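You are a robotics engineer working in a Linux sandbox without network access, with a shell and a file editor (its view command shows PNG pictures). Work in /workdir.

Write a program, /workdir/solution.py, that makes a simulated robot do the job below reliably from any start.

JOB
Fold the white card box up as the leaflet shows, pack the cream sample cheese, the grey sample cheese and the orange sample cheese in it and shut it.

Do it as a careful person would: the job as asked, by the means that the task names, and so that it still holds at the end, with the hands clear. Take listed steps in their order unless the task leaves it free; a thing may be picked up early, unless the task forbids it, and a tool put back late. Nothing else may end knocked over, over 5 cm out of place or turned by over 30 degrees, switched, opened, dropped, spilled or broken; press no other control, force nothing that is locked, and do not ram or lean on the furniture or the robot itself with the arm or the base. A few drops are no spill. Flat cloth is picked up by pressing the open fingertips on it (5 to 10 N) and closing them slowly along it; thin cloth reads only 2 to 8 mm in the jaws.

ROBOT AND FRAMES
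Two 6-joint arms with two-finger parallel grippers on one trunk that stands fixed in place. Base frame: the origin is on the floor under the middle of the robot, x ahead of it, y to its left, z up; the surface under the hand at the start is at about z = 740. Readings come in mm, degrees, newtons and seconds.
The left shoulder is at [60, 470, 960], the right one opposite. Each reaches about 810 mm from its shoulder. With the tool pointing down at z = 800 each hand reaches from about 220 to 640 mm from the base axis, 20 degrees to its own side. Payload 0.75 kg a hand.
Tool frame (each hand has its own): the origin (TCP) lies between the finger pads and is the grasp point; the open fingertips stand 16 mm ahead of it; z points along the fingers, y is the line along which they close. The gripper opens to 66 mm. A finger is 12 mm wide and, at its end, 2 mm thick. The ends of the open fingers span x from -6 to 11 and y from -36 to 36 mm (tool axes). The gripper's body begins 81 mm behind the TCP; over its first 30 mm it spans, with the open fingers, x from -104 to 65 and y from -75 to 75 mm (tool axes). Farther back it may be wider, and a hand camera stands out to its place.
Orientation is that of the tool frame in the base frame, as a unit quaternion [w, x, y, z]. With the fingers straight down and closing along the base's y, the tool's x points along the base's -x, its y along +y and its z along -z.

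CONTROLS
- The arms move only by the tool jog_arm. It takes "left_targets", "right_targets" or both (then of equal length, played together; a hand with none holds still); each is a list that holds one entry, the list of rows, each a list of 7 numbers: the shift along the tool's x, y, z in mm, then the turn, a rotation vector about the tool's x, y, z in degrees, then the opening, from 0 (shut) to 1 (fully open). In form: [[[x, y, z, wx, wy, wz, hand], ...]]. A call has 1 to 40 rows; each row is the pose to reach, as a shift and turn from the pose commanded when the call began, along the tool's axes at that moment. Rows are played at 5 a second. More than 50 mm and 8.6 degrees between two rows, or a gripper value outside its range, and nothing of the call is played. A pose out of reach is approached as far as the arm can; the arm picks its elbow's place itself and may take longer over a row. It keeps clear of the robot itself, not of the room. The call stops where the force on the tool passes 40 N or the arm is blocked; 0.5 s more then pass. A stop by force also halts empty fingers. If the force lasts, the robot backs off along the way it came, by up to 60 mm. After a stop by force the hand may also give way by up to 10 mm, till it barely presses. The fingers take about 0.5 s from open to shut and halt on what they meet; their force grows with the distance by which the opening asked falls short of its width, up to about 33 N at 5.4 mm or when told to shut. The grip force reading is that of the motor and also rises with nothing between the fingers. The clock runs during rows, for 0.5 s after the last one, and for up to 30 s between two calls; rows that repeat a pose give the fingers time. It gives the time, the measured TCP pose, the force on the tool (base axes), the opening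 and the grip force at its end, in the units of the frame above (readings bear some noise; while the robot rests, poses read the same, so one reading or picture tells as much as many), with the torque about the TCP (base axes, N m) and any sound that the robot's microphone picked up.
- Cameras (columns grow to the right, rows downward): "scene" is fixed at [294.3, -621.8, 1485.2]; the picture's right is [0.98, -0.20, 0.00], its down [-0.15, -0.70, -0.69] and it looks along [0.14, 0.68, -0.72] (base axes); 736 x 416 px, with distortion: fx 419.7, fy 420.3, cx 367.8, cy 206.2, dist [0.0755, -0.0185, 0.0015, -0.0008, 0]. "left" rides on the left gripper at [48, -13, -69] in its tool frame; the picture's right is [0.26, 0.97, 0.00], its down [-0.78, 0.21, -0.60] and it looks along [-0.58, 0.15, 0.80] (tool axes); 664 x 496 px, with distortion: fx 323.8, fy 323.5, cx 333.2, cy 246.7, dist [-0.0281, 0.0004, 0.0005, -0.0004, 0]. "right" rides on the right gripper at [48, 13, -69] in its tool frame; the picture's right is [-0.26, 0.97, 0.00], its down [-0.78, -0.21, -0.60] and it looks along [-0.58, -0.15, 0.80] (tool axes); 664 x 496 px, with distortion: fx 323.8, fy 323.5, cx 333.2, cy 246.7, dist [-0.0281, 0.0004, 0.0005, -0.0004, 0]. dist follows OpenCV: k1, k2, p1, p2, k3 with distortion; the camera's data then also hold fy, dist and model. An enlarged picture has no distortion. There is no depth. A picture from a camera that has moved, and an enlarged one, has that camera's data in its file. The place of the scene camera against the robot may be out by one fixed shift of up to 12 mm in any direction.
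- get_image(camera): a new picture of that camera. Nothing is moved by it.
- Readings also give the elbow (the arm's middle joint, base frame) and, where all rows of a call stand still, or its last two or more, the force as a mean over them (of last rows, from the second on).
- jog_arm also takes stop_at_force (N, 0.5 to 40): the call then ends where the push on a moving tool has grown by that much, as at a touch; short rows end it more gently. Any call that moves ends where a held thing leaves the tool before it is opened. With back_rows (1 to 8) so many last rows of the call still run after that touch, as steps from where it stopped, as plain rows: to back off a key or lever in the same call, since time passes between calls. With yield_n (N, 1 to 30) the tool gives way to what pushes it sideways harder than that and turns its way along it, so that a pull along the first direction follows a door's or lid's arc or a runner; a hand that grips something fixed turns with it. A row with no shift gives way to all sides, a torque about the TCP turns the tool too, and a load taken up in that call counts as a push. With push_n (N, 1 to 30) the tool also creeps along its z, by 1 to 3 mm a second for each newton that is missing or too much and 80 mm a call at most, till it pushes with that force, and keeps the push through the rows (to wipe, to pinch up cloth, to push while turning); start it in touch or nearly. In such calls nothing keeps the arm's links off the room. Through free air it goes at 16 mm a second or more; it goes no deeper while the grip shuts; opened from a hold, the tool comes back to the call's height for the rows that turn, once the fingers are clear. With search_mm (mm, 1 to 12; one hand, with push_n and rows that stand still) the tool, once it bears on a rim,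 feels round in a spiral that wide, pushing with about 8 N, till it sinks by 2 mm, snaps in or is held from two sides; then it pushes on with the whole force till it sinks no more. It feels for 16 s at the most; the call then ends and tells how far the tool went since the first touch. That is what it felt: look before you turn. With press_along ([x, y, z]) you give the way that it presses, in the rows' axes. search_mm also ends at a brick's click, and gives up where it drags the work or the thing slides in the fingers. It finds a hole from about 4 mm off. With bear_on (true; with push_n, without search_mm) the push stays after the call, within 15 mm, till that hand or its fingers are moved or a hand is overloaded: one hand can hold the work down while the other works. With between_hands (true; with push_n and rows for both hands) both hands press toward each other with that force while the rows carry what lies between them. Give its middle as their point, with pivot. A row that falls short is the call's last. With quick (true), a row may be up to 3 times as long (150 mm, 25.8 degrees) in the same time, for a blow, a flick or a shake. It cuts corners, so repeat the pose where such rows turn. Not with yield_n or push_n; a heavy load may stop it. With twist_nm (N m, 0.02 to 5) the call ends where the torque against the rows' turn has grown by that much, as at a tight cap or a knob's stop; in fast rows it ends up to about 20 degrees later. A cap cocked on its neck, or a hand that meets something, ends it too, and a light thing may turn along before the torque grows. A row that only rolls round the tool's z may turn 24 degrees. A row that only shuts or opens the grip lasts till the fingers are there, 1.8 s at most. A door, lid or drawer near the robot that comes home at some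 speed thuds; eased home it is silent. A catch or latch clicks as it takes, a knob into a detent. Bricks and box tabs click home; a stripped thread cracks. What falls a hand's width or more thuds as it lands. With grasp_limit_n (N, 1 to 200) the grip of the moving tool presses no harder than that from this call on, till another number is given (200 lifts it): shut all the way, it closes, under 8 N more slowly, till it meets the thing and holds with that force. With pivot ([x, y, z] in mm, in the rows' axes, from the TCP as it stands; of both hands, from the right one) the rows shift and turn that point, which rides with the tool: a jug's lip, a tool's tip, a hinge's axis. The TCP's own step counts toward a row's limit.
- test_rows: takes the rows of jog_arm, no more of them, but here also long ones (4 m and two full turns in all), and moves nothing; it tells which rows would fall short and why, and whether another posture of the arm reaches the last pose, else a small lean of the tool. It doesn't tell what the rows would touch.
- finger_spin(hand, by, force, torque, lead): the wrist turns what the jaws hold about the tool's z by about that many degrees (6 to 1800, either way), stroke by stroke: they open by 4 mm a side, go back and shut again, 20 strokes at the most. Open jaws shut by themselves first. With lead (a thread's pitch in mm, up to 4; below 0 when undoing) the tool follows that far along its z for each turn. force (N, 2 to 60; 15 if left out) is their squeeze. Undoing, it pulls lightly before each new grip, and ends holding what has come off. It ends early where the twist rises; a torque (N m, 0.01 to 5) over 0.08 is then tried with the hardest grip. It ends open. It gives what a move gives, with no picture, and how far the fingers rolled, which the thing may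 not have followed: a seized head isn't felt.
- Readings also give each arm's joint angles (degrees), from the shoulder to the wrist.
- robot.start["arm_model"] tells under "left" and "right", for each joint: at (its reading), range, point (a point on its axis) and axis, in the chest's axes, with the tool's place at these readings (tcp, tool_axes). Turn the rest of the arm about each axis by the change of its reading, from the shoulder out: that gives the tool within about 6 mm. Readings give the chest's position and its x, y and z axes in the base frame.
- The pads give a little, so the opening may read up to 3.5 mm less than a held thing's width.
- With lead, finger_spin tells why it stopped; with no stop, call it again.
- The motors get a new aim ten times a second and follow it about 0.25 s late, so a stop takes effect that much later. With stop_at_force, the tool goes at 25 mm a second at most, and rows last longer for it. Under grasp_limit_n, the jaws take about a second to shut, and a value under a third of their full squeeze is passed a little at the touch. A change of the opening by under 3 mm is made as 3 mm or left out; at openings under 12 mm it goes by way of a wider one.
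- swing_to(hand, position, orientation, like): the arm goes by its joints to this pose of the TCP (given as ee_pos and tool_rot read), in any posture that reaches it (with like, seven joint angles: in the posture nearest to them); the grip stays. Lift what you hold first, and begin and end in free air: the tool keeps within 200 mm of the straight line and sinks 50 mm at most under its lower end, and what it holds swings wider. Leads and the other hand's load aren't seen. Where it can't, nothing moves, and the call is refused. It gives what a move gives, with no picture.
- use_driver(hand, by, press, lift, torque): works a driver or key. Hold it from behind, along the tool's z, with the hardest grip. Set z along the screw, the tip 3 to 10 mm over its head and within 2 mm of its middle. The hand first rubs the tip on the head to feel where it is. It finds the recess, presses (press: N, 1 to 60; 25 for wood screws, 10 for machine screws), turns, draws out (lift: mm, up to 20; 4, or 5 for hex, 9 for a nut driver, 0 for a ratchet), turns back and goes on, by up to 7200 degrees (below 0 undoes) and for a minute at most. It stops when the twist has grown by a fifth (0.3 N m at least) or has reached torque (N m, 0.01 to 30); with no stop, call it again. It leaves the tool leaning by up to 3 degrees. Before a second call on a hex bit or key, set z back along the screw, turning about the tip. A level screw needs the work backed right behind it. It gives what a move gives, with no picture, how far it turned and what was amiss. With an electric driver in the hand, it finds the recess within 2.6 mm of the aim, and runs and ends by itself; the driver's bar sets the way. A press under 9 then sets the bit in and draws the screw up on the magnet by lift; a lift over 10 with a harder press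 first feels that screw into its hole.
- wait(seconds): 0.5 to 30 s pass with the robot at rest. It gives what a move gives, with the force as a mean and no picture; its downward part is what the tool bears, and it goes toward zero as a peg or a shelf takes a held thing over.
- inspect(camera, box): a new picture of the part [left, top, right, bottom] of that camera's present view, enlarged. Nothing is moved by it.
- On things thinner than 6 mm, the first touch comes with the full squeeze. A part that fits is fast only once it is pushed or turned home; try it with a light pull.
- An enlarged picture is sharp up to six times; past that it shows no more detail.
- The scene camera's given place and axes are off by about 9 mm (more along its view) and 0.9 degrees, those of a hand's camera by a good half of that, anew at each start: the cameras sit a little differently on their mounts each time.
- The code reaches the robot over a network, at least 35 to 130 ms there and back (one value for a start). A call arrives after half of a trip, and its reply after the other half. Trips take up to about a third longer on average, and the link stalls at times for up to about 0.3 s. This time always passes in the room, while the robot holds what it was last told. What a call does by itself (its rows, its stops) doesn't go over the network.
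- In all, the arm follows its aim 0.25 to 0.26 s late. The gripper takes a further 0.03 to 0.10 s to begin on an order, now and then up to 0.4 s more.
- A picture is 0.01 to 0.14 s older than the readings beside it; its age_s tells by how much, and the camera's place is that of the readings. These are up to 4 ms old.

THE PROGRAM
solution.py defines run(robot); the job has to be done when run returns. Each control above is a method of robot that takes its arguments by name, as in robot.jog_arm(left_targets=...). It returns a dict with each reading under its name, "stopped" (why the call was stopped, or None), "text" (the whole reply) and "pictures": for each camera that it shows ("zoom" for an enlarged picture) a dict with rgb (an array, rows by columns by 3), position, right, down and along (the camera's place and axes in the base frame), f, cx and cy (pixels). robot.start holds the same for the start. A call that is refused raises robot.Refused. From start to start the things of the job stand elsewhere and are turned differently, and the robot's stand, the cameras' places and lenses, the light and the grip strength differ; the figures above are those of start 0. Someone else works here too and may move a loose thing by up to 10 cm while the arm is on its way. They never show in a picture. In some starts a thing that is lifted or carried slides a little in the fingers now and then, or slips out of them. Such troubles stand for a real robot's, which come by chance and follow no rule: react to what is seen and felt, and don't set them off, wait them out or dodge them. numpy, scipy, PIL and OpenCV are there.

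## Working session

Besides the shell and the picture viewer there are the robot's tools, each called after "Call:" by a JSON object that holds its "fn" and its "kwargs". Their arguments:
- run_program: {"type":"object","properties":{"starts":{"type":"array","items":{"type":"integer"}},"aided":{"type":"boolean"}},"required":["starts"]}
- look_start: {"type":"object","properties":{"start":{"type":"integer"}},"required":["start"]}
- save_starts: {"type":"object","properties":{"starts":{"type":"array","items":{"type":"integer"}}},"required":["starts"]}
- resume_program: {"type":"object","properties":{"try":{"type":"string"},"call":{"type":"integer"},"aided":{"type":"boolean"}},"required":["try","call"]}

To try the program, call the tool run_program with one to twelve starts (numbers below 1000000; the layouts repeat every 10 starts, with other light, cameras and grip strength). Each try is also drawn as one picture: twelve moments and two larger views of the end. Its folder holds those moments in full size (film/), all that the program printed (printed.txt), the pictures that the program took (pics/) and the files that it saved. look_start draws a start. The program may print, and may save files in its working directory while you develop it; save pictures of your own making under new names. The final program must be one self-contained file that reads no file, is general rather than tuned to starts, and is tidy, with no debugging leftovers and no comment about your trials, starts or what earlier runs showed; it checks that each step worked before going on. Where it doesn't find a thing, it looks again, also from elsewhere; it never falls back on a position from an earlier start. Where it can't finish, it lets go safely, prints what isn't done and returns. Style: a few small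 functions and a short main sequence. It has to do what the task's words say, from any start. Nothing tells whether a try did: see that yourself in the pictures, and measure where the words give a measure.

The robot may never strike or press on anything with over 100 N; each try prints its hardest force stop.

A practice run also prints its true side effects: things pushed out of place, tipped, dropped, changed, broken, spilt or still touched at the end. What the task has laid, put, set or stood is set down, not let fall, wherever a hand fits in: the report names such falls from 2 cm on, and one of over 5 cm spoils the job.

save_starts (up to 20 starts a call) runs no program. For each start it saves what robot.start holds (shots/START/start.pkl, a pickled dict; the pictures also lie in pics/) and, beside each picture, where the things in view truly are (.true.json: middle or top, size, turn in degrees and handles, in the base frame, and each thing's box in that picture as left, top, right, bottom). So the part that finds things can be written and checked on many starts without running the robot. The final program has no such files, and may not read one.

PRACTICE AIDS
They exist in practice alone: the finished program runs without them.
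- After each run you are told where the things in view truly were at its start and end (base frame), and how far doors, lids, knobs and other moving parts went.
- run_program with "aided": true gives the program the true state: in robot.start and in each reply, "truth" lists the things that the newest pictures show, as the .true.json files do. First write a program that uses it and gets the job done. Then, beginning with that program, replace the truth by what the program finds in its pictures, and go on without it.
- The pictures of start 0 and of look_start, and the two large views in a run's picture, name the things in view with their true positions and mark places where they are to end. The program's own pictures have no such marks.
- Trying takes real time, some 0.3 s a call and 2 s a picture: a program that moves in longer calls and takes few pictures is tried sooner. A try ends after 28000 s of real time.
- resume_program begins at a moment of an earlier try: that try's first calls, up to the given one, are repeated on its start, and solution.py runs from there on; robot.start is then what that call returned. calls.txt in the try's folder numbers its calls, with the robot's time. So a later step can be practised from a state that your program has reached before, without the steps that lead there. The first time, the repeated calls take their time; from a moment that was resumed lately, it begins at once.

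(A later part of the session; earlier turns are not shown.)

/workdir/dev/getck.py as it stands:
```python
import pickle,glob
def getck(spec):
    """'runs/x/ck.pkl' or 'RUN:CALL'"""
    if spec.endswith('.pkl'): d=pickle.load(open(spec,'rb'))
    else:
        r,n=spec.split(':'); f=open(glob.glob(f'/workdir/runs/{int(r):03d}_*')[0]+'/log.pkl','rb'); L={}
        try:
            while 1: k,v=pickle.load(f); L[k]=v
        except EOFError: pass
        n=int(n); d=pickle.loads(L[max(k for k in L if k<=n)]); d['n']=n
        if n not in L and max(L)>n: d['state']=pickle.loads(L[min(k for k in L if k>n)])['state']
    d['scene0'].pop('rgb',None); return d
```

```bash
cd /workdir; ls; ls runs | tail -5; wc -l src/*.py dev/devlib.py; cat mk.py
```

```text
cam.py
dev
mk.py
pics
runs
shots
solution.py
src
start0
v
024_start0
025_start0
026_start0
027_start0
028_start0
   82 src/a_kin.py
  106 src/b_box.py
  165 src/c_vision.py
  171 src/d_move.py
   65 src/e_calib.py
  184 src/f_stance.py
   85 dev/devlib.py
  858 total
#!/usr/bin/env python3
"""mk.py experiment.py [checkpoint.pkl]: build a practice solution.py"""
import sys,glob,pickle,base64,zlib
s=''.join(open(f).read() for f in sorted(glob.glob('/workdir/src/[a-y]_*.py')))+open('/workdir/dev/devlib.py').read()
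if len(sys.argv)>2:
    exec(open('/workdir/dev/getck.py').read()); d=getck(sys.argv[2])
    s+='\nBLOB=%r\n'%base64.b64encode(zlib.compress(pickle.dumps(d))).decode(); print('resume at call',d['n'])
else: s+='\nBLOB=None\n'
s+=open(sys.argv[1]).read()
compile(s,'solution.py','exec'); open('/workdir/solution.py','w').write(s)
```

```bash
cd /workdir; cat src/a_kin.py src/b_box.py src/d_move.py
```

```text
"""Fold a pizza-style card box from its flat blank, pack three cheeses in it and shut it."""
import cv2
import numpy as np
from scipy.spatial.transform import Rotation

X, Y, Z = np.eye(3)
SIDES = ("left", "right")


class Failed(Exception):
    """A step could not be done."""


# ---------------------------------------------------------------- poses and arm kinematics

def unit(v):
    return np.asarray(v, float) / np.linalg.norm(v)


def turn(axis, degrees, about=(0, 0, 0)):
    """4 x 4 turn about an axis through a point."""
    m = np.eye(4)
    k = np.array([[0, -axis[2], axis[1]], [axis[2], 0, -axis[0]], [-axis[1], axis[0], 0]])
    a = np.radians(degrees)
    m[:3, :3] += np.sin(a) * k + (1 - np.cos(a)) * k @ k
    m[:3, 3] = about - m[:3, :3] @ about
    return m


def motion(shift, rotvec=(0, 0, 0)):
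    """4 x 4 pose from a shift (mm) and a rotation vector (degrees)."""
    m = np.eye(4)
    m[:3, :3] = Rotation.from_rotvec(np.radians(rotvec)).as_matrix()
    m[:3, 3] = shift
    return m


def shift_and_turn(m):
    return np.r_[m[:3, 3], np.degrees(Rotation.from_matrix(m[:3, :3]).as_rotvec())]


def apply(m, points):
    return np.asarray(points, float) @ m[:3, :3].T + m[:3, 3]


SHOULDER = {"left": np.array([60., 470, 960]), "right": np.array([60., -470, 960])}
JOINT_SIGN = {"left": np.array([-1, 1, 1, -1, 1, -1]), "right": np.ones(6)}
UPPER_ARM, FOREARM, HAND = np.array([60., 0, 300]), 300.0, 199.7


def forward(side, q):
    """Tool pose at six joint angles."""
    q = q * JOINT_SIGN[side]
    return (motion(SHOULDER[side]) @ turn(Z, q[0]) @ turn(Y, q[1]) @ motion(UPPER_ARM)
            @ turn(Y, q[2] - 90) @ motion(FOREARM * X) @ turn(X, q[3]) @ turn(Y, q[4]) @ turn(X, q[5])
            @ motion(HAND * X) @ turn(Y, 90))


def inverse(side, pose):
    """Joint angles for a tool pose (elbow up, wrist bent down); None if it is out of reach."""
    w = pose[:3, 3] - HAND * pose[:3, 2] - SHOULDER[side]
    flat, span, upper = np.hypot(w[0], w[1]), np.linalg.norm(w), np.linalg.norm(UPPER_ARM)
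    if span > upper + FOREARM - 3:
        return None
    rise = np.arctan2(w[2], flat) + np.arccos((upper ** 2 + span ** 2 - FOREARM ** 2) / (2 * upper * span))
    dip = np.degrees(np.arctan2(upper * np.sin(rise) - w[2], flat - upper * np.cos(rise)))
    heading = np.degrees(np.arctan2(w[1], w[0]))
    shoulder = np.degrees(np.arctan2(UPPER_ARM[2], UPPER_ARM[0]) - rise)
    wrist = (turn(Z, heading) @ turn(Y, dip)).T[:3, :3] @ (pose @ turn(Y, -90))[:3, :3]
    q = np.r_[heading, shoulder, dip - shoulder + 90, Rotation.from_matrix(wrist).as_euler("XYX", degrees=True)]
    return q * JOINT_SIGN[side] if q[1] < 67 and q[4] < 123 and max(abs(q[3]), abs(q[5])) < 171 else None



def jacobian(side, q, tip=(0, 0, 0)):
    """Shift (mm) of a point of the tool and turn (radians) per radian of each joint, in base axes."""
    now, columns = forward(side, q), []
    for step in np.eye(6) * 0.01:
        then = forward(side, q + step)
        spin = Rotation.from_matrix(then[:3, :3] @ now[:3, :3].T).as_rotvec()
        columns.append(np.r_[apply(then, tip) - apply(now, tip), spin] / np.radians(0.01))
    return np.array(columns).T

# ---------------------------------------------------------------- the box as hinged panels
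# Box frame: origin in the middle of the floor panel, y toward the double front wall, z up.

def both_halves(half):
    return half + [(-x, y) for x, y in half[::-1]]


def panel_table():
    """name: (parent, point on the crease, axis that folds it inward, outline on the flat blank)."""
    table = {
        "floor": (None, None, None, both_halves([(76.5, 81.5), (76.5, -81.5)])),
        "front": ("floor", (0, 81.5, 0), X, both_halves([(78, 130.5), (78, 86.6), (76.5, 81.5)])),
        "rim": ("front", (0, 130.5, 0), X, both_halves([(74, 137.5), (74, 130.5)])),
        "inner": ("rim", (0, 137.5, 0), X, both_halves([(24.6, 184.6), (26.4, 187.6), (57.5, 187.6), (60, 184.6),
                                                        (70.7, 184.6), (74.3, 137.5)])),
        "back": ("floor", (0, -81.5, 0), -X, both_halves([(77, -81.5), (77, -130.5)])),
        "lid": ("back", (0, -130.5, 0), -X, both_halves([(73.2, -130.5), (73.2, -283.5)])),
        "flap": ("lid", (0, -283.5, 0), -X, both_halves([(67.7, -283.5), (56.1, -325.2)])),
    }
    for s in (1, -1):
        for name, parent, crease, axis, outline in (
            ("side", "floor", (76.5, 0), -s * Y, [(76.5, 78.4), (126, 78.4), (126, -78.4), (76.5, -78.4)]),
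            ("front ear", ("side", s), (0, 78.4), X,
             [(79.7, 78.4), (79.7, 138.5), (113.4, 138.5), (124, 118.4), (124, 78.4)]),
            ("back ear", ("side", s), (0, -78.4), -X,
             [(79.7, -78.4), (124, -78.4), (124, -114.4), (113.9, -134.7), (79.7, -134.7)]),
            ("wing", "lid", (71.7, 0), -s * Y, [(73.2, -136.9), (81, -138.4), (89.9, -144.2), (97.3, -153.3),
                                                (105.9, -166.8), (113.7, -182), (113.7, -261.4), (73.2, -277.4)]),
        ):
            table[name, s] = (parent, (s * crease[0], crease[1], 0), axis, [(s * x, y) for x, y in outline[::s]])
    return table


PANELS = panel_table()
FOLDS = list(PANELS)[1:]
HALF_CARD = 1.5
SLOTS = [[(a, 77.3), (a, 73.1), (b, 73.1), (b, 77.3)] for a, b in ((23.9, 60.8), (-60.8, -23.9))]


def box_pose(state):
    x, y, z, tip_x, tip_y, yaw = state["box"]
    return motion((x, y, z)) @ turn(Z, yaw) @ turn(X, tip_x) @ turn(Y, tip_y)


def panel_poses(folds, root=np.eye(4)):
    """Where each panel's part of the flat blank has gone, at these fold angles."""
    poses = {"floor": root}
    for name, angle in zip(FOLDS, folds):
        parent, point, axis, _ = PANELS[name]
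        poses[name] = poses[parent] @ turn(axis, angle, point)
    return poses


def outline_samples(step=4):
    """Points along all panel borders: place, outward normal, panel, and the panel across a crease (or -1)."""
    names, found = list(PANELS), []
    outlines = [(i, PANELS[name][3]) for i, name in enumerate(names)] + [(0, slot) for slot in SLOTS]
    for i, outline in outlines:
        for a, b in zip(np.array(outline), np.roll(outline, -1, 0)):
            length = np.linalg.norm(b - a)
            normal = np.array([a[1] - b[1], b[0] - a[0]]) / length
            count = int(length / step) if length > 6 else 0
            for t in (np.arange(count) + 0.5) / max(count, 1):
                p = a + t * (b - a)
                across = [j for j, name in enumerate(names) if j != i and cv2.pointPolygonTest(
                    np.float32(PANELS[name][3]), tuple(p + 0.5 * normal), False) > 0]
                found.append((*p, 0, *normal, 0, i, across[0] if across else -1))
    found = np.array(found)
    return found[:, :3], found[:, 3:6], found[:, 6].astype(int), found[:, 7].astype(int)


EDGE_POINT, EDGE_NORMAL, EDGE_PANEL, EDGE_ACROSS = outline_samples()


def on_panels(state, points, panels):
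    """Base-frame places of points given on the flat blank."""
    poses = np.array(list(panel_poses(state["folds"], box_pose(state)).values()))[panels]
    return np.einsum("nij,nj->ni", poses[:, :3, :3], points) + poses[:, :3, 3]


def visible_edges(state, eye):
    """Border points that stand out as seen from eye: flat places, outward normals and panels."""
    poses = panel_poses(state["folds"], box_pose(state))
    eyes = np.array([apply(np.linalg.inv(m), eye) for m in poses.values()])
    facing = np.sign(eyes[:, 2])
    points = EDGE_POINT + np.outer(facing[EDGE_PANEL], HALF_CARD * Z)
    crease = EDGE_ACROSS >= 0
    points[crease] += EDGE_NORMAL[crease] * HALF_CARD * 0.7
    sight = unit_rows(eyes[EDGE_PANEL] - points)
    keep = (abs(sight[:, 2]) > 0.15) & (~crease | (facing[EDGE_PANEL] < 0) & (facing[EDGE_ACROSS] > 0))
    world = on_panels(state, points, EDGE_PANEL)
    for i, (name, m) in enumerate(poses.items()):
        local = apply(np.linalg.inv(m), world)
        behind = (local[:, 2] * facing[i] < 0) & (EDGE_PANEL != i) & (EDGE_ACROSS != i)
        hit = local + (eyes[i] - local) * (local[:, 2] / (local[:, 2] - eyes[i, 2]))[:, None]
        hull = cv2.convexHull(np.float32(PANELS[name][3]))[:, 0]
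        for a, b in zip(hull, np.roll(hull, -1, 0)):
            behind &= (hit[:, :2] - a) @ unit([b[1] - a[1], a[0] - b[0]]) < 2
        keep &= ~behind
    return points[keep], EDGE_NORMAL[keep], EDGE_PANEL[keep]


def unit_rows(v):
    return v / (np.linalg.norm(v, axis=-1, keepdims=True) + 1e-9)


# ---------------------------------------------------------------- moving the hands

FULL_OPENING = 66.0
STICTION = np.array([0.25, 0.9, 0.55, 0.25, 0.27, 0.5])  # degrees by which each joint trails its aim
SAG = np.array([0, 1.25, 0.35, 0, 0.2, 0])  # degrees by which each joint hangs below its aim
STIFFNESS = np.array([60, 290, 250, 20, 40, 12])  # N m per radian


class Aim:
    """A tool pose given by where a point of the tool goes, with an opening and a force to exert there."""

    def __init__(self, point, pointing, closing, tip=(3, 0, 16), opening=None, push=(0, 0, 0)):
        z = unit(pointing)
        y = unit(closing - z * (z @ closing))
        self.pose = np.eye(4)
        self.pose[:3, :3] = np.column_stack([np.cross(y, z), y, z])
        self.pose[:3, 3] = point - self.pose[:3, :3] @ tip
        self.tip, self.opening, self.push = tip, opening, push


def between(a, b, t):
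    step = shift_and_turn(np.linalg.inv(a) @ b) * t
    return a @ motion(step[:3], step[3:])


class Hand:
    """One arm: where it was last aimed, and which way its joints' friction is loaded."""

    def __init__(self, side):
        self.side = side
        self.command = None
        self.row = np.r_[np.zeros(6), FULL_OPENING, np.zeros(6)]  # joint angles, opening, joint preload
        self.lag = np.zeros(6)

    def restart(self, command, q):
        self.command, self.row, self.lag = command, np.r_[q, self.row[6], np.zeros(6)], np.zeros(6)


class Rig:
    """The robot, with what it has learned about itself and the box."""

    def __init__(self, robot):
        self.robot, self.reading = robot, robot.start
        self.state = first_state()
        self.hands = {side: Hand(side) for side in SIDES}

    def joints(self, side):
        return np.delete(self.reading[side + "_joint angles"], 2)

    def read_pose(self, side):
        w, x, y, z = self.reading[side + "_tool_rot"]
        return motion(self.reading[side + "_ee_pos"], Rotation.from_quat([x, y, z, w]).as_rotvec(degrees=True))

    def pose(self, side):
        """Where the tool truly is."""
        return arm_error(self.state, side, self.joints(side)) @ self.read_pose(side)

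    def goal(self, side):
        """Where the tool is meant to be."""
        error = self.state[side + " arm"]
        return motion(error[6:]) @ forward(side, self.hands[side].row[:6] + error[:6])

    def solve(self, side, pose):
        """Joint readings at which the tool is truly at this pose, or None."""
        error = self.state[side + " arm"]
        q = inverse(side, motion(-error[6:]) @ pose)
        return None if q is None else q - error[:6]

    def swing(self, side, pose):
        """Go to a pose by the joints; after this the commanded pose is known exactly."""
        x, y, z, w = Rotation.from_matrix(pose[:3, :3]).as_quat()
        hand, q = self.hands[side], inverse(side, pose)
        self.reading = self.robot.swing_to(hand=side, position=pose[:3, 3].tolist(), orientation=[w, x, y, z],
                                           like=np.insert(q, 2, 0).tolist())
        hand.restart(pose, q)

    def plan(self, side, aims, speed):
        """Rows of joint angles, opening and joint preload, in one list per aim."""
        row, pose, legs = self.hands[side].row, self.goal(side), []
        for aim in aims:
            q = self.solve(side, aim.pose)
            if q is None:
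                raise Failed(f"the {side} hand cannot reach {aim.pose[:3, 3].round()}")
            torque = jacobian(side, q, aim.tip)[:3].T @ aim.push / 1000
            end = np.r_[q, row[6] if aim.opening is None else aim.opening, np.degrees(torque / STIFFNESS)]
            step = shift_and_turn(np.linalg.inv(pose) @ aim.pose)
            count = int(1 + max(np.linalg.norm(step[:3]) * 5 / speed, np.linalg.norm(step[3:]) / 6.5,
                                abs(q - row[:6]).max() / 10))
            leg = np.linspace(row, end, count + 1)
            for i in range(1, count):
                straight = self.solve(side, between(pose, aim.pose, i / count))
                leg[i, :6] = np.nan if straight is None else straight
            if not abs(np.diff(leg[:, :6], axis=0)).max() < 25:
                leg = np.linspace(row, end, 2 * count + 1)
            legs.append(leg)
            row, pose = end, aim.pose
        return legs

    def move(self, speed=200, options=None, **paths):
        """Take one or both hands through their aims, in step with each other."""
        legs = {side: self.plan(side, path, speed) for side, path in paths.items()}
        tracks = {side: [self.hands[side].row] for side in legs}
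        for i in range(max(map(len, legs.values()))):
            count = max(len(leg[i]) - 1 for leg in legs.values() if i < len(leg))
            for side, track in tracks.items():
                leg = legs[side][i] if i < len(legs[side]) else np.array([track[-1]] * 2)
                at = np.arange(1, count + 1) / count * (len(leg) - 1)
                track += list(np.array([np.interp(at, range(len(leg)), column) for column in leg.T]).T)
        self.play({side: self.commands(side, track[1:]) for side, track in tracks.items()}, **(options or {}))

    def commands(self, side, track):
        """Commanded poses that lead each joint by its friction, sag and preload, so that it follows the track."""
        hand, commands = self.hands[side], []
        for row in track:
            hand.lag = np.clip(hand.lag + (row[:6] - hand.row[:6]) * 2, -STICTION, STICTION)
            hand.row = row
            commands.append((forward(side, row[:6] + row[7:] + hand.lag - SAG), row[6] / FULL_OPENING))
        return commands

    def play(self, aims, **options):
        aims = self.in_short_rows(aims)
        for first in range(0, len(next(iter(aims.values()))), 40):
            rows = {}
            for side, poses in aims.items():
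                back = np.linalg.inv(self.hands[side].command)
                rows[side + "_targets"] = [[[*shift_and_turn(back @ pose).tolist(), float(np.clip(opening, 0, 1))]
                                            for pose, opening in poses[first:first + 40]]]
                self.hands[side].command = poses[first:first + 40][-1][0]
            self.reading = self.robot.jog_arm(**rows, **options)
            if self.reading["stopped"] or "out of reach" in self.reading["text"]:
                for side in SIDES:
                    self.hands[side].restart(forward(side, self.joints(side) - SAG), self.joints(side))
                raise Failed(f"the arm was stopped: {self.reading['stopped'] or self.reading['text'][-250:]}")

    def rise(self, side, height):
        """Lift a hand straight up, and learn its commanded pose anew."""
        q = self.solve(side, motion(height * Z) @ self.pose(side))
        self.play({side: self.commands(side, np.linspace(self.hands[side].row, np.r_[q, self.hands[side].row[6], np.zeros(6)], 6))})
        self.swing(side, forward(side, q - SAG))

    def in_short_rows(self, aims):
        """Split rows that are longer than a call allows."""
        short, last = {side: [] for side in aims}, {side: self.hands[side].command for side in aims}
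        for row in zip(*aims.values()):
            steps = [shift_and_turn(np.linalg.inv(last[side]) @ pose) for side, (pose, _) in zip(aims, row)]
            count = int(1 + max(max(np.linalg.norm(s[:3]) / 48, np.linalg.norm(s[3:]) / 8.3) for s in steps))
            for side, (pose, opening) in zip(aims, row):
                short[side] += [(between(last[side], pose, (i + 1) / count), opening) for i in range(count)]
                last[side] = pose
        return short

    def view(self, name, part=None):
        """A new picture of a camera, or an enlarged part of it."""
        if part is None:
            picture = self.robot.get_image(camera=name)["pictures"][name]
        else:
            picture = self.robot.inspect(camera=name, box=part)["pictures"]["zoom"]
        return View(name, picture, self.joints(name) if name in SIDES else None)

    def scene_view(self, middle, radius):
        """The scene camera's enlarged picture of what lies within radius mm of a point."""
        whole = View("scene", self.robot.start["pictures"]["scene"])
        ring = [middle + radius * np.array([np.cos(a), np.sin(a), 0]) for a in np.arange(0, 6.3, 0.5)]
        pixels, size = whole.project(self.state, np.array(ring)), whole.rgb.shape[1::-1]
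        low, high = np.clip(pixels.min(0), 0, np.subtract(size, 20)), np.clip(pixels.max(0), 20, size)
        return self.scene_part(low, high)

    def scene_part(self, low, high):
        return self.view("scene", [int(v) for v in (*low, *high)])
```

```bash
cd /workdir; cat src/f_stance.py; cat dev/devlib.py; cat dev/e16.py dev/e17.py dev/e18.py
```

```text
# ---------------------------------------------------------------- holding and folding card

HOLD_FORCE = 16.0
TABLE_FRICTION = 0.3


class Stance:
    """A hand's attitude in a frame: fingers along -z, jaws along x, leaning toward +y by lean degrees."""

    def __init__(self, frame, lean=0.0, facing=1):
        self.frame, self.lean, self.facing = frame, lean, facing

    def aim(self, x, z, finger, opening, roll=0.0, y=0.0, push=(0, 0, 0), grip=None):
        """The outer (1) or inner (-1) fingertip at x, y, z; a roll above 0 raises the outer one."""
        axes = self.frame[:3, :3]
        hand = axes @ (turn(Y, -roll) @ turn(X, self.lean))[:3, :3]
        corner = 2.5 + 8 * np.clip(-self.facing * self.lean / 5, -1, 1)
        return Aim(apply(self.frame, (x, y, z)), -hand[:, 2], self.facing * hand[:, 0],
                   (corner, self.facing * finger * (opening / 2 + 1), 16), opening if grip is None else grip,
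                   axes @ push)


def crease_frame(state, name):
    """Frame on a panel's crease: x along the unfolded panel, z off the inner face of the panel it hangs on."""
    parent, point, axis, _ = PANELS[name]
    frame = motion(point)
    frame[:3, :3] = np.column_stack([np.cross(Z, axis), -axis, Z])
    return panel_poses(state["folds"], box_pose(state))[parent] @ frame


def on_arc(angle, radius, behind=0.0):
    """Place in a crease frame of a point behind the outer face of a panel at this angle."""
    a = np.radians(angle)
    return radius * np.cos(a) + behind * np.sin(a), radius * np.sin(a) - behind * np.cos(a)


def pressing(side, point, force=0.0, drag=(0, 0, 0), lean=15, sway=0, roll=0):
    """Nearly shut fingertips on a point, pressing down."""
    axes = leaning(side, point, lean, sway, roll).pose[:3, :3]
    tip = (2.5 + 8 * np.clip(-axes[2, 0] * 12, -1, 1), 5 * np.clip(-axes[2, 1] * 12, -1, 1), 16)
    return Aim(np.asarray(point, float), axes[:, 2], axes[:, 1], tip, 8, np.add(drag, (0, 0, -force)))


def slide_box(rig, goal, spots, force=10.0):
    """Press both hands on the card and slide it over the table to goal (x, y, yaw)."""
    start = rig.state["box"]
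    end = np.r_[goal[:2], start[2:5], goal[2]]

    def at(side, part, height=0.0):
        return apply(box_pose({"box": start + part * (end - start)}), (*spots[side], HALF_CARD + height))

    rig.move(**{side: [pressing(side, at(side, 0, h)) for h in (90, 15)] for side in SIDES})
    rig.move(50, **{side: [pressing(side, at(side, 0), f) for f in (0, force / 2, force)] for side in SIDES})
    drag = {side: TABLE_FRICTION * force * unit(at(side, 1) - at(side, 0)) for side in SIDES}
    rig.move(70, **{side: [pressing(side, at(side, part), force, drag[side]) for part in (0, 0.25, 0.5, 0.75, 1)]
                    for side in SIDES})
    rig.move(70, **{side: [pressing(side, at(side, 1, h), f) for h, f in ((0, force), (0, force / 2), (0, 0), (15, 0), (90, 0))]
                    for side in SIDES})
    rig.state["box"] = end


class Hold:
    """One hand that pins the card to the table while the other works."""

    def __init__(self, rig, side, spot, lean=35, facing=1, roll=0, force=HOLD_FORCE):
        self.rig, self.side, self.force, self.roll = rig, side, force, roll
        self.stance = Stance(box_pose(rig.state) @ motion((*spot, HALF_CARD)), -OUTWARD[side] * lean, facing)

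    def aim(self, height=0.0, share=1.0, drag=(0, 0, 0)):
        aim = self.stance.aim(0, height, 0, 8, self.roll)
        aim.push = np.add(drag, (0, 0, -self.force * share))
        return aim

    def __enter__(self):
        self.rig.move(**{self.side: [self.aim(90, 0), self.aim(12, 0)]})
        self.rig.move(50, **{self.side: [self.aim(0, share) for share in (0, 0.5, 1)]})
        return self

    def __exit__(self, failure, *_):
        if failure is None:
            self.rig.move(150, **{self.side: [self.aim(0, 0.5), self.aim(0, 0), self.aim(15, 0), self.aim(90, 0)]})

    def against(self, speed, side, aims, options=None):
        """Move the other hand, and take up the sideways push that it gives."""
        self.rig.move(speed, options, **{side: aims, self.side: [self.aim(drag=aim.push * [-1, -1, 0]) for aim in aims]})


def pry_up(hold, side, stance, length, y, roll=28, force=16.0):
    """Pin the card beside a crease with one finger, and lift the panel's edge with the other till it stays up."""
    def aim(z, turned, width=FULL_OPENING, press=0.0, grip=None):
        return stance.aim(pin, z, -1, width, turned, y, (0 if grip is None else -2, 0, -press), grip)

    def span(turned):
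        return -pin * np.cos(np.radians(turned)) + np.sqrt(length ** 2 - (pin * np.sin(np.radians(turned))) ** 2)

    rig, pin = hold.rig, max(length - 62, -16)
    rig.move(**{side: [aim(70, 0)]})
    for level in (-2.3, -2.3, -3, -1.7, -3, -2.3):
        rig.move(**{side: [aim(14, level)]})
        rig.move(40, **{side: [aim(HALF_CARD, level, press=share * force) for share in (0, 0.5, 1)]})
        tipnote(rig, "down", side, stance)
        hold.against(40, side, [aim(HALF_CARD, level - i / 20, span(0), force, 0) for i in range(4)], {"grasp_limit_n": 12})
        tipnote(rig, "squeeze", side, stance)
        hold.against(60, side, [aim(HALF_CARD, turned, span(turned), force, 0) for turned in np.linspace(2, roll, 7)])
        tipnote(rig, "rolled", side, stance)
        held = rig.reading[side + "_gripper_width"] > length - 4
        hold.against(80, side, [aim(HALF_CARD, roll, press=force / 3), aim(HALF_CARD, roll), aim(14, roll)], {"grasp_limit_n": 200})
        if held:
            return rig.move(**{side: [aim(45, roll / 2)]})
    raise Failed("the edge of a panel could not be lifted")


def crease_push(angle, radius, stiffness):
    """The force in a crease frame that holds a panel at this angle."""
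    force = stiffness * np.radians(6 + 0.45 * angle) * 1000 / radius
    return -force * np.sin(np.radians(angle)), 0, force * np.cos(np.radians(angle))


def sweep(hold, side, stance, length, y, start, top, roll=-12, stiffness=0.24, curl=0.0):
    """Put a fingertip under a lifted panel and carry it round to the angle top."""
    def aim(angle, clear=0.0):
        ramp = np.radians(min(5 - roll, 90 - angle))
        overlap = np.interp(angle, (start, 60), (length * np.sin(np.radians(start)) - 1.5, 13))
        x, z = np.array(on_arc(angle, length - curl * (angle / top) ** 2, HALF_CARD + clear)) - overlap * np.array([np.sin(ramp), np.cos(ramp)])
        x -= np.interp(angle, (start, 70), (4, 0))
        return stance.aim(x, z, 1, np.interp(angle, (40, 100), (62, 26)), roll, y,
                          crease_push(angle, length - 8, stiffness * (clear == 0)))

    beyond = [stance.aim(length + 10, z, 1, 62, roll, y) for z in (60, 20, 1)]
    hold.rig.move(**{side: beyond[:2]})
    hold.rig.move(50, **{side: beyond[2:]})
    note(hold.rig, "beyond")
    hold.against(70, side, [aim(angle) for angle in np.linspace(start, top, 14)])
    note(hold.rig, "top")
    back = [aim(angle, 6) for angle in np.linspace(top - 10, top / 2, 5)]
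    hold.against(120, side, back + [stance.aim(length * 0.8, length + 35, 1, 26, roll, y)])


def fold_ear(hold, side, s, end, lean, facing):
    """Swing an ear in with one finger and pinch it onto its wall, so that it springs back to a right angle."""
    frame = box_pose(hold.rig.state) @ motion((s * 76.5, end * 78.4, 0), (0, 0, 90 - 90 * s))
    stance = Stance(frame, -s * end * lean, facing)

    def aim(inner, along, z, outer, push=(0, 0), grip=None):
        return stance.aim(inner, z, -1, outer - inner, 0, s * end * along, (push[0], s * end * push[1], 0), grip)

    hold.rig.move(**{side: [aim(33, 50, 75, 41), aim(33, 50, 17, 41)]})
    hold.against(80, side, [aim(20, 50, 18, 38), aim(-5, 45, 20, 34, (-0.8, -0.4)), aim(-25, 30, 23, 32, (-0.7, -1.2))])
    note(hold.rig, "60")
    hold.against(80, side, [aim(-35, 9, 25, 31, (0, -2)), aim(-31, -12, 24, 32, (1.2, -2.2)), aim(-19, -25, 22, 24, (2.4, -1.7))])
    note(hold.rig, "swung")
    hold.against(60, side, [aim(-10, -30, 22, 16), aim(-3, -32, 22, 9)] + [aim(-1, -32, 22, 6)] * 2)
    note(hold.rig, "pinched")
    hold.against(120, side, [aim(-19, -25, 22, 26), aim(-31, -8, 26, 32), aim(-33, 20, 32, 31), aim(-30, 30, 80, 31)])


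def on_roll(wall, curl, radius):
    """Place in the front crease's frame of a point on the inner wall's outer face."""
    return np.sum([on_arc(wall, 49), on_arc(wall + curl / 2, 7), on_arc(wall + curl, radius, HALF_CARD)], axis=0)


def raise_front(hold, stance):
    """One finger carries the front wall up and turns its inner panel over; the other comes down behind the wall."""
    path = [stance.aim(105, 110, -1, 12, -50), stance.aim(115, 30, -1, 12, -50), stance.aim(85, 30, -1, 12, -50)]
    hold.rig.move(left=path)
    for wall, curl, radius, opening, tilt, push in (
        (45, 20, 18, 12, 50, (-1.5, 0.7)), (60, 25, 18, 12, 48, (-2, 0.2)), (75, 32, 18, 20, 45, (-2.5, -0.3)),
        (88, 42, 18, 35, 40, (-2.8, -1)), (92, 65, 20, 42, 35, (-2.5, -2.5)), (92, 90, 24, 42, 28, (-1.5, -4)),
        (92, 110, 28, 40, 24, (0, -4)),
    ):
        hold.against(60, "left", [stance.aim(*on_roll(wall, curl, radius), -1, opening, -tilt, 0, (push[0], 0, push[1]))])
        note(hold.rig, f"{wall} {curl}")


def lock_front(rig, stance):
    for curl, tilt in ((125, 15), (140, 8), (160, 6), (172, 6)):
        x, z = on_roll(90, curl, 31)
        rig.move(40, left=[stance.aim(x, z, -1, (2 - x) / np.cos(np.radians(tilt)), -tilt, 0, (0, 0, -4 * np.cos(np.radians(curl - 90))))])
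        note(rig, f"{curl}")
    rig.move(40, left=[stance.aim(-8.5, 18, -1, 10, -6, grip=0)] * 4)
    note(rig, "pinch")
    rig.move(80, left=[stance.aim(-18, 20, -1, 30, -6), stance.aim(-18, 90, -1, 30, -6)])

import pickle, base64, zlib, time
np.set_printoptions(precision=2, suppress=True, linewidth=200)
TN={'right side':('side',-1),'left side':('side',1),'right front ear':('front ear',-1),'left front ear':('front ear',1),'right back ear':('back ear',-1),'left back ear':('back ear',1),'right lid wing':('wing',-1),'left lid wing':('wing',1),'front wall':'front','wall top':'rim','inner wall':'inner','back wall':'back','lid':'lid','lid flap':'flap'}
def short(n): return n if isinstance(n,str) else ''.join(w[0] for w in n[0].split())+'-+'[n[1]>0]
def truth(rig):
    T=rig.reading.get('truth') or []
    ang={TN[t['name'][15:]]:t['now'] for t in T if 'now' in t}
    b=[t for t in T if t['name']=='white card box']
    return (None if not b else np.array([*b[0]['centre'],b[0]['tilt'],0,b[0]['yaw']%360-180])),ang
LAST={}
def tell(rig,tag=''):
    b,ang=truth(rig)
    s=f"[{rig.robot.n}] {tag} t={rig.reading['t']:.0f} box {None if b is None else b[[0,1,2,3,5]].astype(int)} "+' '.join(f'{short(k)}={v:.0f}' for k,v in ang.items() if abs(v-LAST.get(k,0))>1.5); LAST.update(ang)
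    for h in SIDES:
        e=(rig.pose(h)[:3,3]-rig.goal(h)[:3,3])
        if rig.pose(h)[2,3]<950 and (h,e.round(0).tolist())!=LAST.get(h): s+=f" |{h[0]} e{e.round(0).astype(int)} F{np.round(rig.reading[h+'_ft_force']).astype(int)} w{rig.reading[h+'_gripper_width']:.0f}"
        LAST[h]=(h,e.round(0).tolist())
    snd=[l for l in rig.reading['text'].split('\n') if not l.startswith(('t:','left_','right_','chest','left joints','right joints'))]
    print(s,*snd)
class Count:
    def __init__(s,r,n=0): s._r=r; s.n=n; s.start=r.start; s.Refused=r.Refused
    def __getattr__(s,k):
        f=getattr(s._r,k)
        def g(**kw): s.n+=1; return f(**kw)
        return g
def checkpoint(rig,name=''): logit(rig); print('checkpoint',name,'call',rig.robot.n)
def restore(robot,blob):
    d=pickle.loads(zlib.decompress(base64.b64decode(blob))); rig=Rig(Count(robot,d.pop('n')))
    for h,v in d.pop('hands').items():
        if 'row' not in v: v['row']=np.r_[v['q'],v['opening'],np.zeros(6)]
        rig.hands[h].__dict__.update({k:v[k] for k in('row','command','lag')})
    sc=d.pop('scene0'); sc['rgb']=np.zeros((416,736,3),np.uint8)
    rig.robot.start=dict(robot.start,pictures={'scene':sc}); rig.__dict__.update(d); return rig
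def keep(view,name):
    pickle.dump((view.name,view.lens,view.q),open(f'view_{name}.pkl','wb'))
def B(rig,u,v,h): return apply(box_pose(rig.state),(u,v,h))
def Bd(rig,d): return box_pose(rig.state)[:3,:3]@np.array(d,float)
def snap(rig,r=170,mid=(0,0,20)): return rig.scene_view(B(rig,*mid),r)
def relocate(rig,search=False):
    v=rig.scene_view(B(rig,0,-70,0),260); b,ang=truth(rig)
    for k,a in ang.items(): rig.state['folds'][FOLDS.index(k)]=a
    if search: rig.state=search_box(rig.state,v,40,12)
    rig.state,_=fit(rig.state,[v],{'box':BOX_LOOSE}); print('located',rig.state['box'],agreement(rig.state,[v]))
DRY=False
def shot(*a,**k): pass
def setf(rig,name,a): rig.state['folds'][FOLDS.index(name)]=a
def grip(rig,h,w,limit=None,rows=3):
    hd=rig.hands[h]; hd.row=hd.row.copy(); hd.row[6]=w
    if DRY: return
    rig.play({h:[(hd.command,w/66)]*rows},**({} if limit is None else {'grasp_limit_n':limit}))
def ang(rig,name): return rig.state['folds'][FOLDS.index(name)] if DRY else truth(rig)[1].get(name,np.nan)
def tipat(rig,h,tip): return apply(np.linalg.inv(box_pose(rig.state)),apply(rig.pose(h),tip)).round(1) if not DRY else 0
LOG={}
def pack(rig):
    d={k:v for k,v in rig.__dict__.items() if k not in('robot','reading','hands')}
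    d['hands']={h:dict(rig.hands[h].__dict__) for h in SIDES}; d['n']=rig.robot.n
    d['reading']={k:v for k,v in rig.reading.items() if k!='pictures'}; d['scene0']={k:v for k,v in rig.robot.start['pictures']['scene'].items() if k!='rgb'}
    return pickle.dumps(d)
def logit(rig):
    with open('log.pkl','ab') as f: pickle.dump((rig.robot.n,pack(rig)),f)
_play0=Rig.play
def _logplay(self,aims,**k):
    try: _play0(self,aims,**k)
    finally: logit(self)
Rig.play=_logplay
def run(robot):
    rig=restore(robot,BLOB) if BLOB else Rig(Count(robot))
    try: main(rig)
    except Failed as e: print('FAILED',e)
def truebox(rig):
    if DRY: return
    b,a=truth(rig)
    if b is not None: rig.state['box'][[0,1,5]]=b[[0,1,5]]+[2,3,.6]
def A(rig,p,pointing,closing,tip=(3,0,16),w=None,push=(0,0,0)): return Aim(B(rig,*p),Bd(rig,pointing),Bd(rig,closing),tip,w,Bd(rig,push))
QUIET=set()
def note(rig,tag):
    if tag not in QUIET: tell(rig,'  '+tag)
def tipnote(rig,tag,h,st):
    if tag in QUIET: return
    if DRY: return tell(rig,tag)
    w=rig.reading[h+'_gripper_width']; M=np.linalg.inv(st.frame)@rig.pose(h); c=st.aim(0,0,1,0).tip[0]; f=st.facing; b,a=truth(rig)
    print(f'  [{rig.robot.n}] {tag} w={w:.1f} F={rig.reading[h+"_finger_force"]}',apply(M,(c,-f*w/2,16))[[0,2]].round(1),apply(M,(c,f*w/2,16))[[0,2]].round(1),None if b is None else b[[0,1,5]],' '.join(f'{short(k)}={v:.0f}' for k,v in a.items() if abs(v)>1.5))
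def held(rig,h,*a,**k):
    H=Hold(rig,h,*a,**k); H.stance.frame[:3,3]+=apply(rig.goal(h),H.aim().tip)-H.stance.frame[:3,3]; return H
def main(rig):
    slide_box(rig,(400,-75,0),{'left':(0,110),'right':(0,-130)}); tell(rig,'slid'); truebox(rig)
    rig.move(right=[Stance(box_pose(rig.state),5,1).aim(0,90,0,8,0,-120)])
    with Hold(rig,'left',(0,45),35,-1) as hold:
        tell(rig,'hold'); truebox(rig)
        pry_up(hold,'right',Stance(crease_frame(rig.state,('side',1)),4,1),49.5,-50); truebox(rig)
        sweep(hold,'right',Stance(crease_frame(rig.state,('side',1)),30,1),49.5,-50,12,137); setf(rig,('side',1),70); tell(rig,'far up'); truebox(rig)
        pry_up(hold,'right',Stance(crease_frame(rig.state,('side',-1)),0,-1),49.5,50); truebox(rig)
        sweep(hold,'right',Stance(crease_frame(rig.state,('side',-1)),-8,-1),49.5,52,12,137); setf(rig,('side',-1),70); tell(rig,'near up'); truebox(rig)
        for s in (-1,1):
            fold_ear(hold,'right',s,-1,10,s); setf(rig,('back ear',s),90); tell(rig,'ear'); truebox(rig)
QUIET|={'beyond'}
def held(rig,h,*a,**k):
    H=Hold(rig,h,*a,**k); H.stance.frame[:3,3]+=apply(rig.goal(h),H.aim().tip)-H.stance.frame[:3,3]; return H
def main(rig):
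    if not DRY:
        import re
        for y in (-100,-200,-260,-320,-400):
          for z in (750,790):
            P=[Stance(motion((x,y,z)),5,1).aim(0,0,0,8).pose for x in np.linspace(330,135,40)]; back=np.linalg.inv(rig.hands['right'].command)
            t=rig.robot._r.test_rows(right_targets=[[[*shift_and_turn(back@p).tolist(),.12] for p in P]])['text']; m=re.findall(r'\(row (\d+): ([^;]*)',t)
            print(y,z,[(330-5*(int(a)-1),b[-30:]) for a,b in m[:1]],end=';')
        print()
    hold=held(rig,'left',(0,45),35,-1); truebox(rig)
    for s in (-1,1):
        fold_ear(hold,'right',s,-1,42,s); setf(rig,('back ear',s),90); tell(rig,'ear'); truebox(rig)
    hold.__exit__(None)
    rig.move(left=[Stance(box_pose(rig.state),-40,1).aim(0,90,0,8,0,130)])
    with Hold(rig,'right',(0,-25),20,1) as hold:
        tell(rig,'hold'); truebox(rig)
        for s in (-1,1):
            fold_ear(hold,'left',s,1,42,s); setf(rig,('front ear',s),90); tell(rig,'ear'); truebox(rig)
        shot(rig); rig.move(left=[Stance(box_pose(rig.state),-15,1).aim(0,90,0,8,0,200)]); snap(rig)
def main(rig):
    hold=held(rig,'right',(0,-25),20,1); truebox(rig)
    pry_up(hold,'left',Stance(crease_frame(rig.state,'rim'),-15,1),54.1,-12,roll=30); tell(rig,'pried'); truebox(rig)
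    st=Stance(crease_frame(rig.state,'front'),0,1)
    sweep(hold,'left',st,103,0,4,82,roll=-15,stiffness=.17,curl=9); tell(rig,'swept'); truebox(rig)
    st=Stance(crease_frame(rig.state,'front'),0,1)
    raise_front(hold,st); setf(rig,'front',90); setf(rig,'rim',55); setf(rig,'inner',55); shot(rig)
    hold.__exit__(None); rig.move(right=[rest_pose('right')]); snap(rig,130)
    lock_front(rig,st); tell(rig,'done'); rig.move(left=[rest_pose('left')]); snap(rig,130)
```

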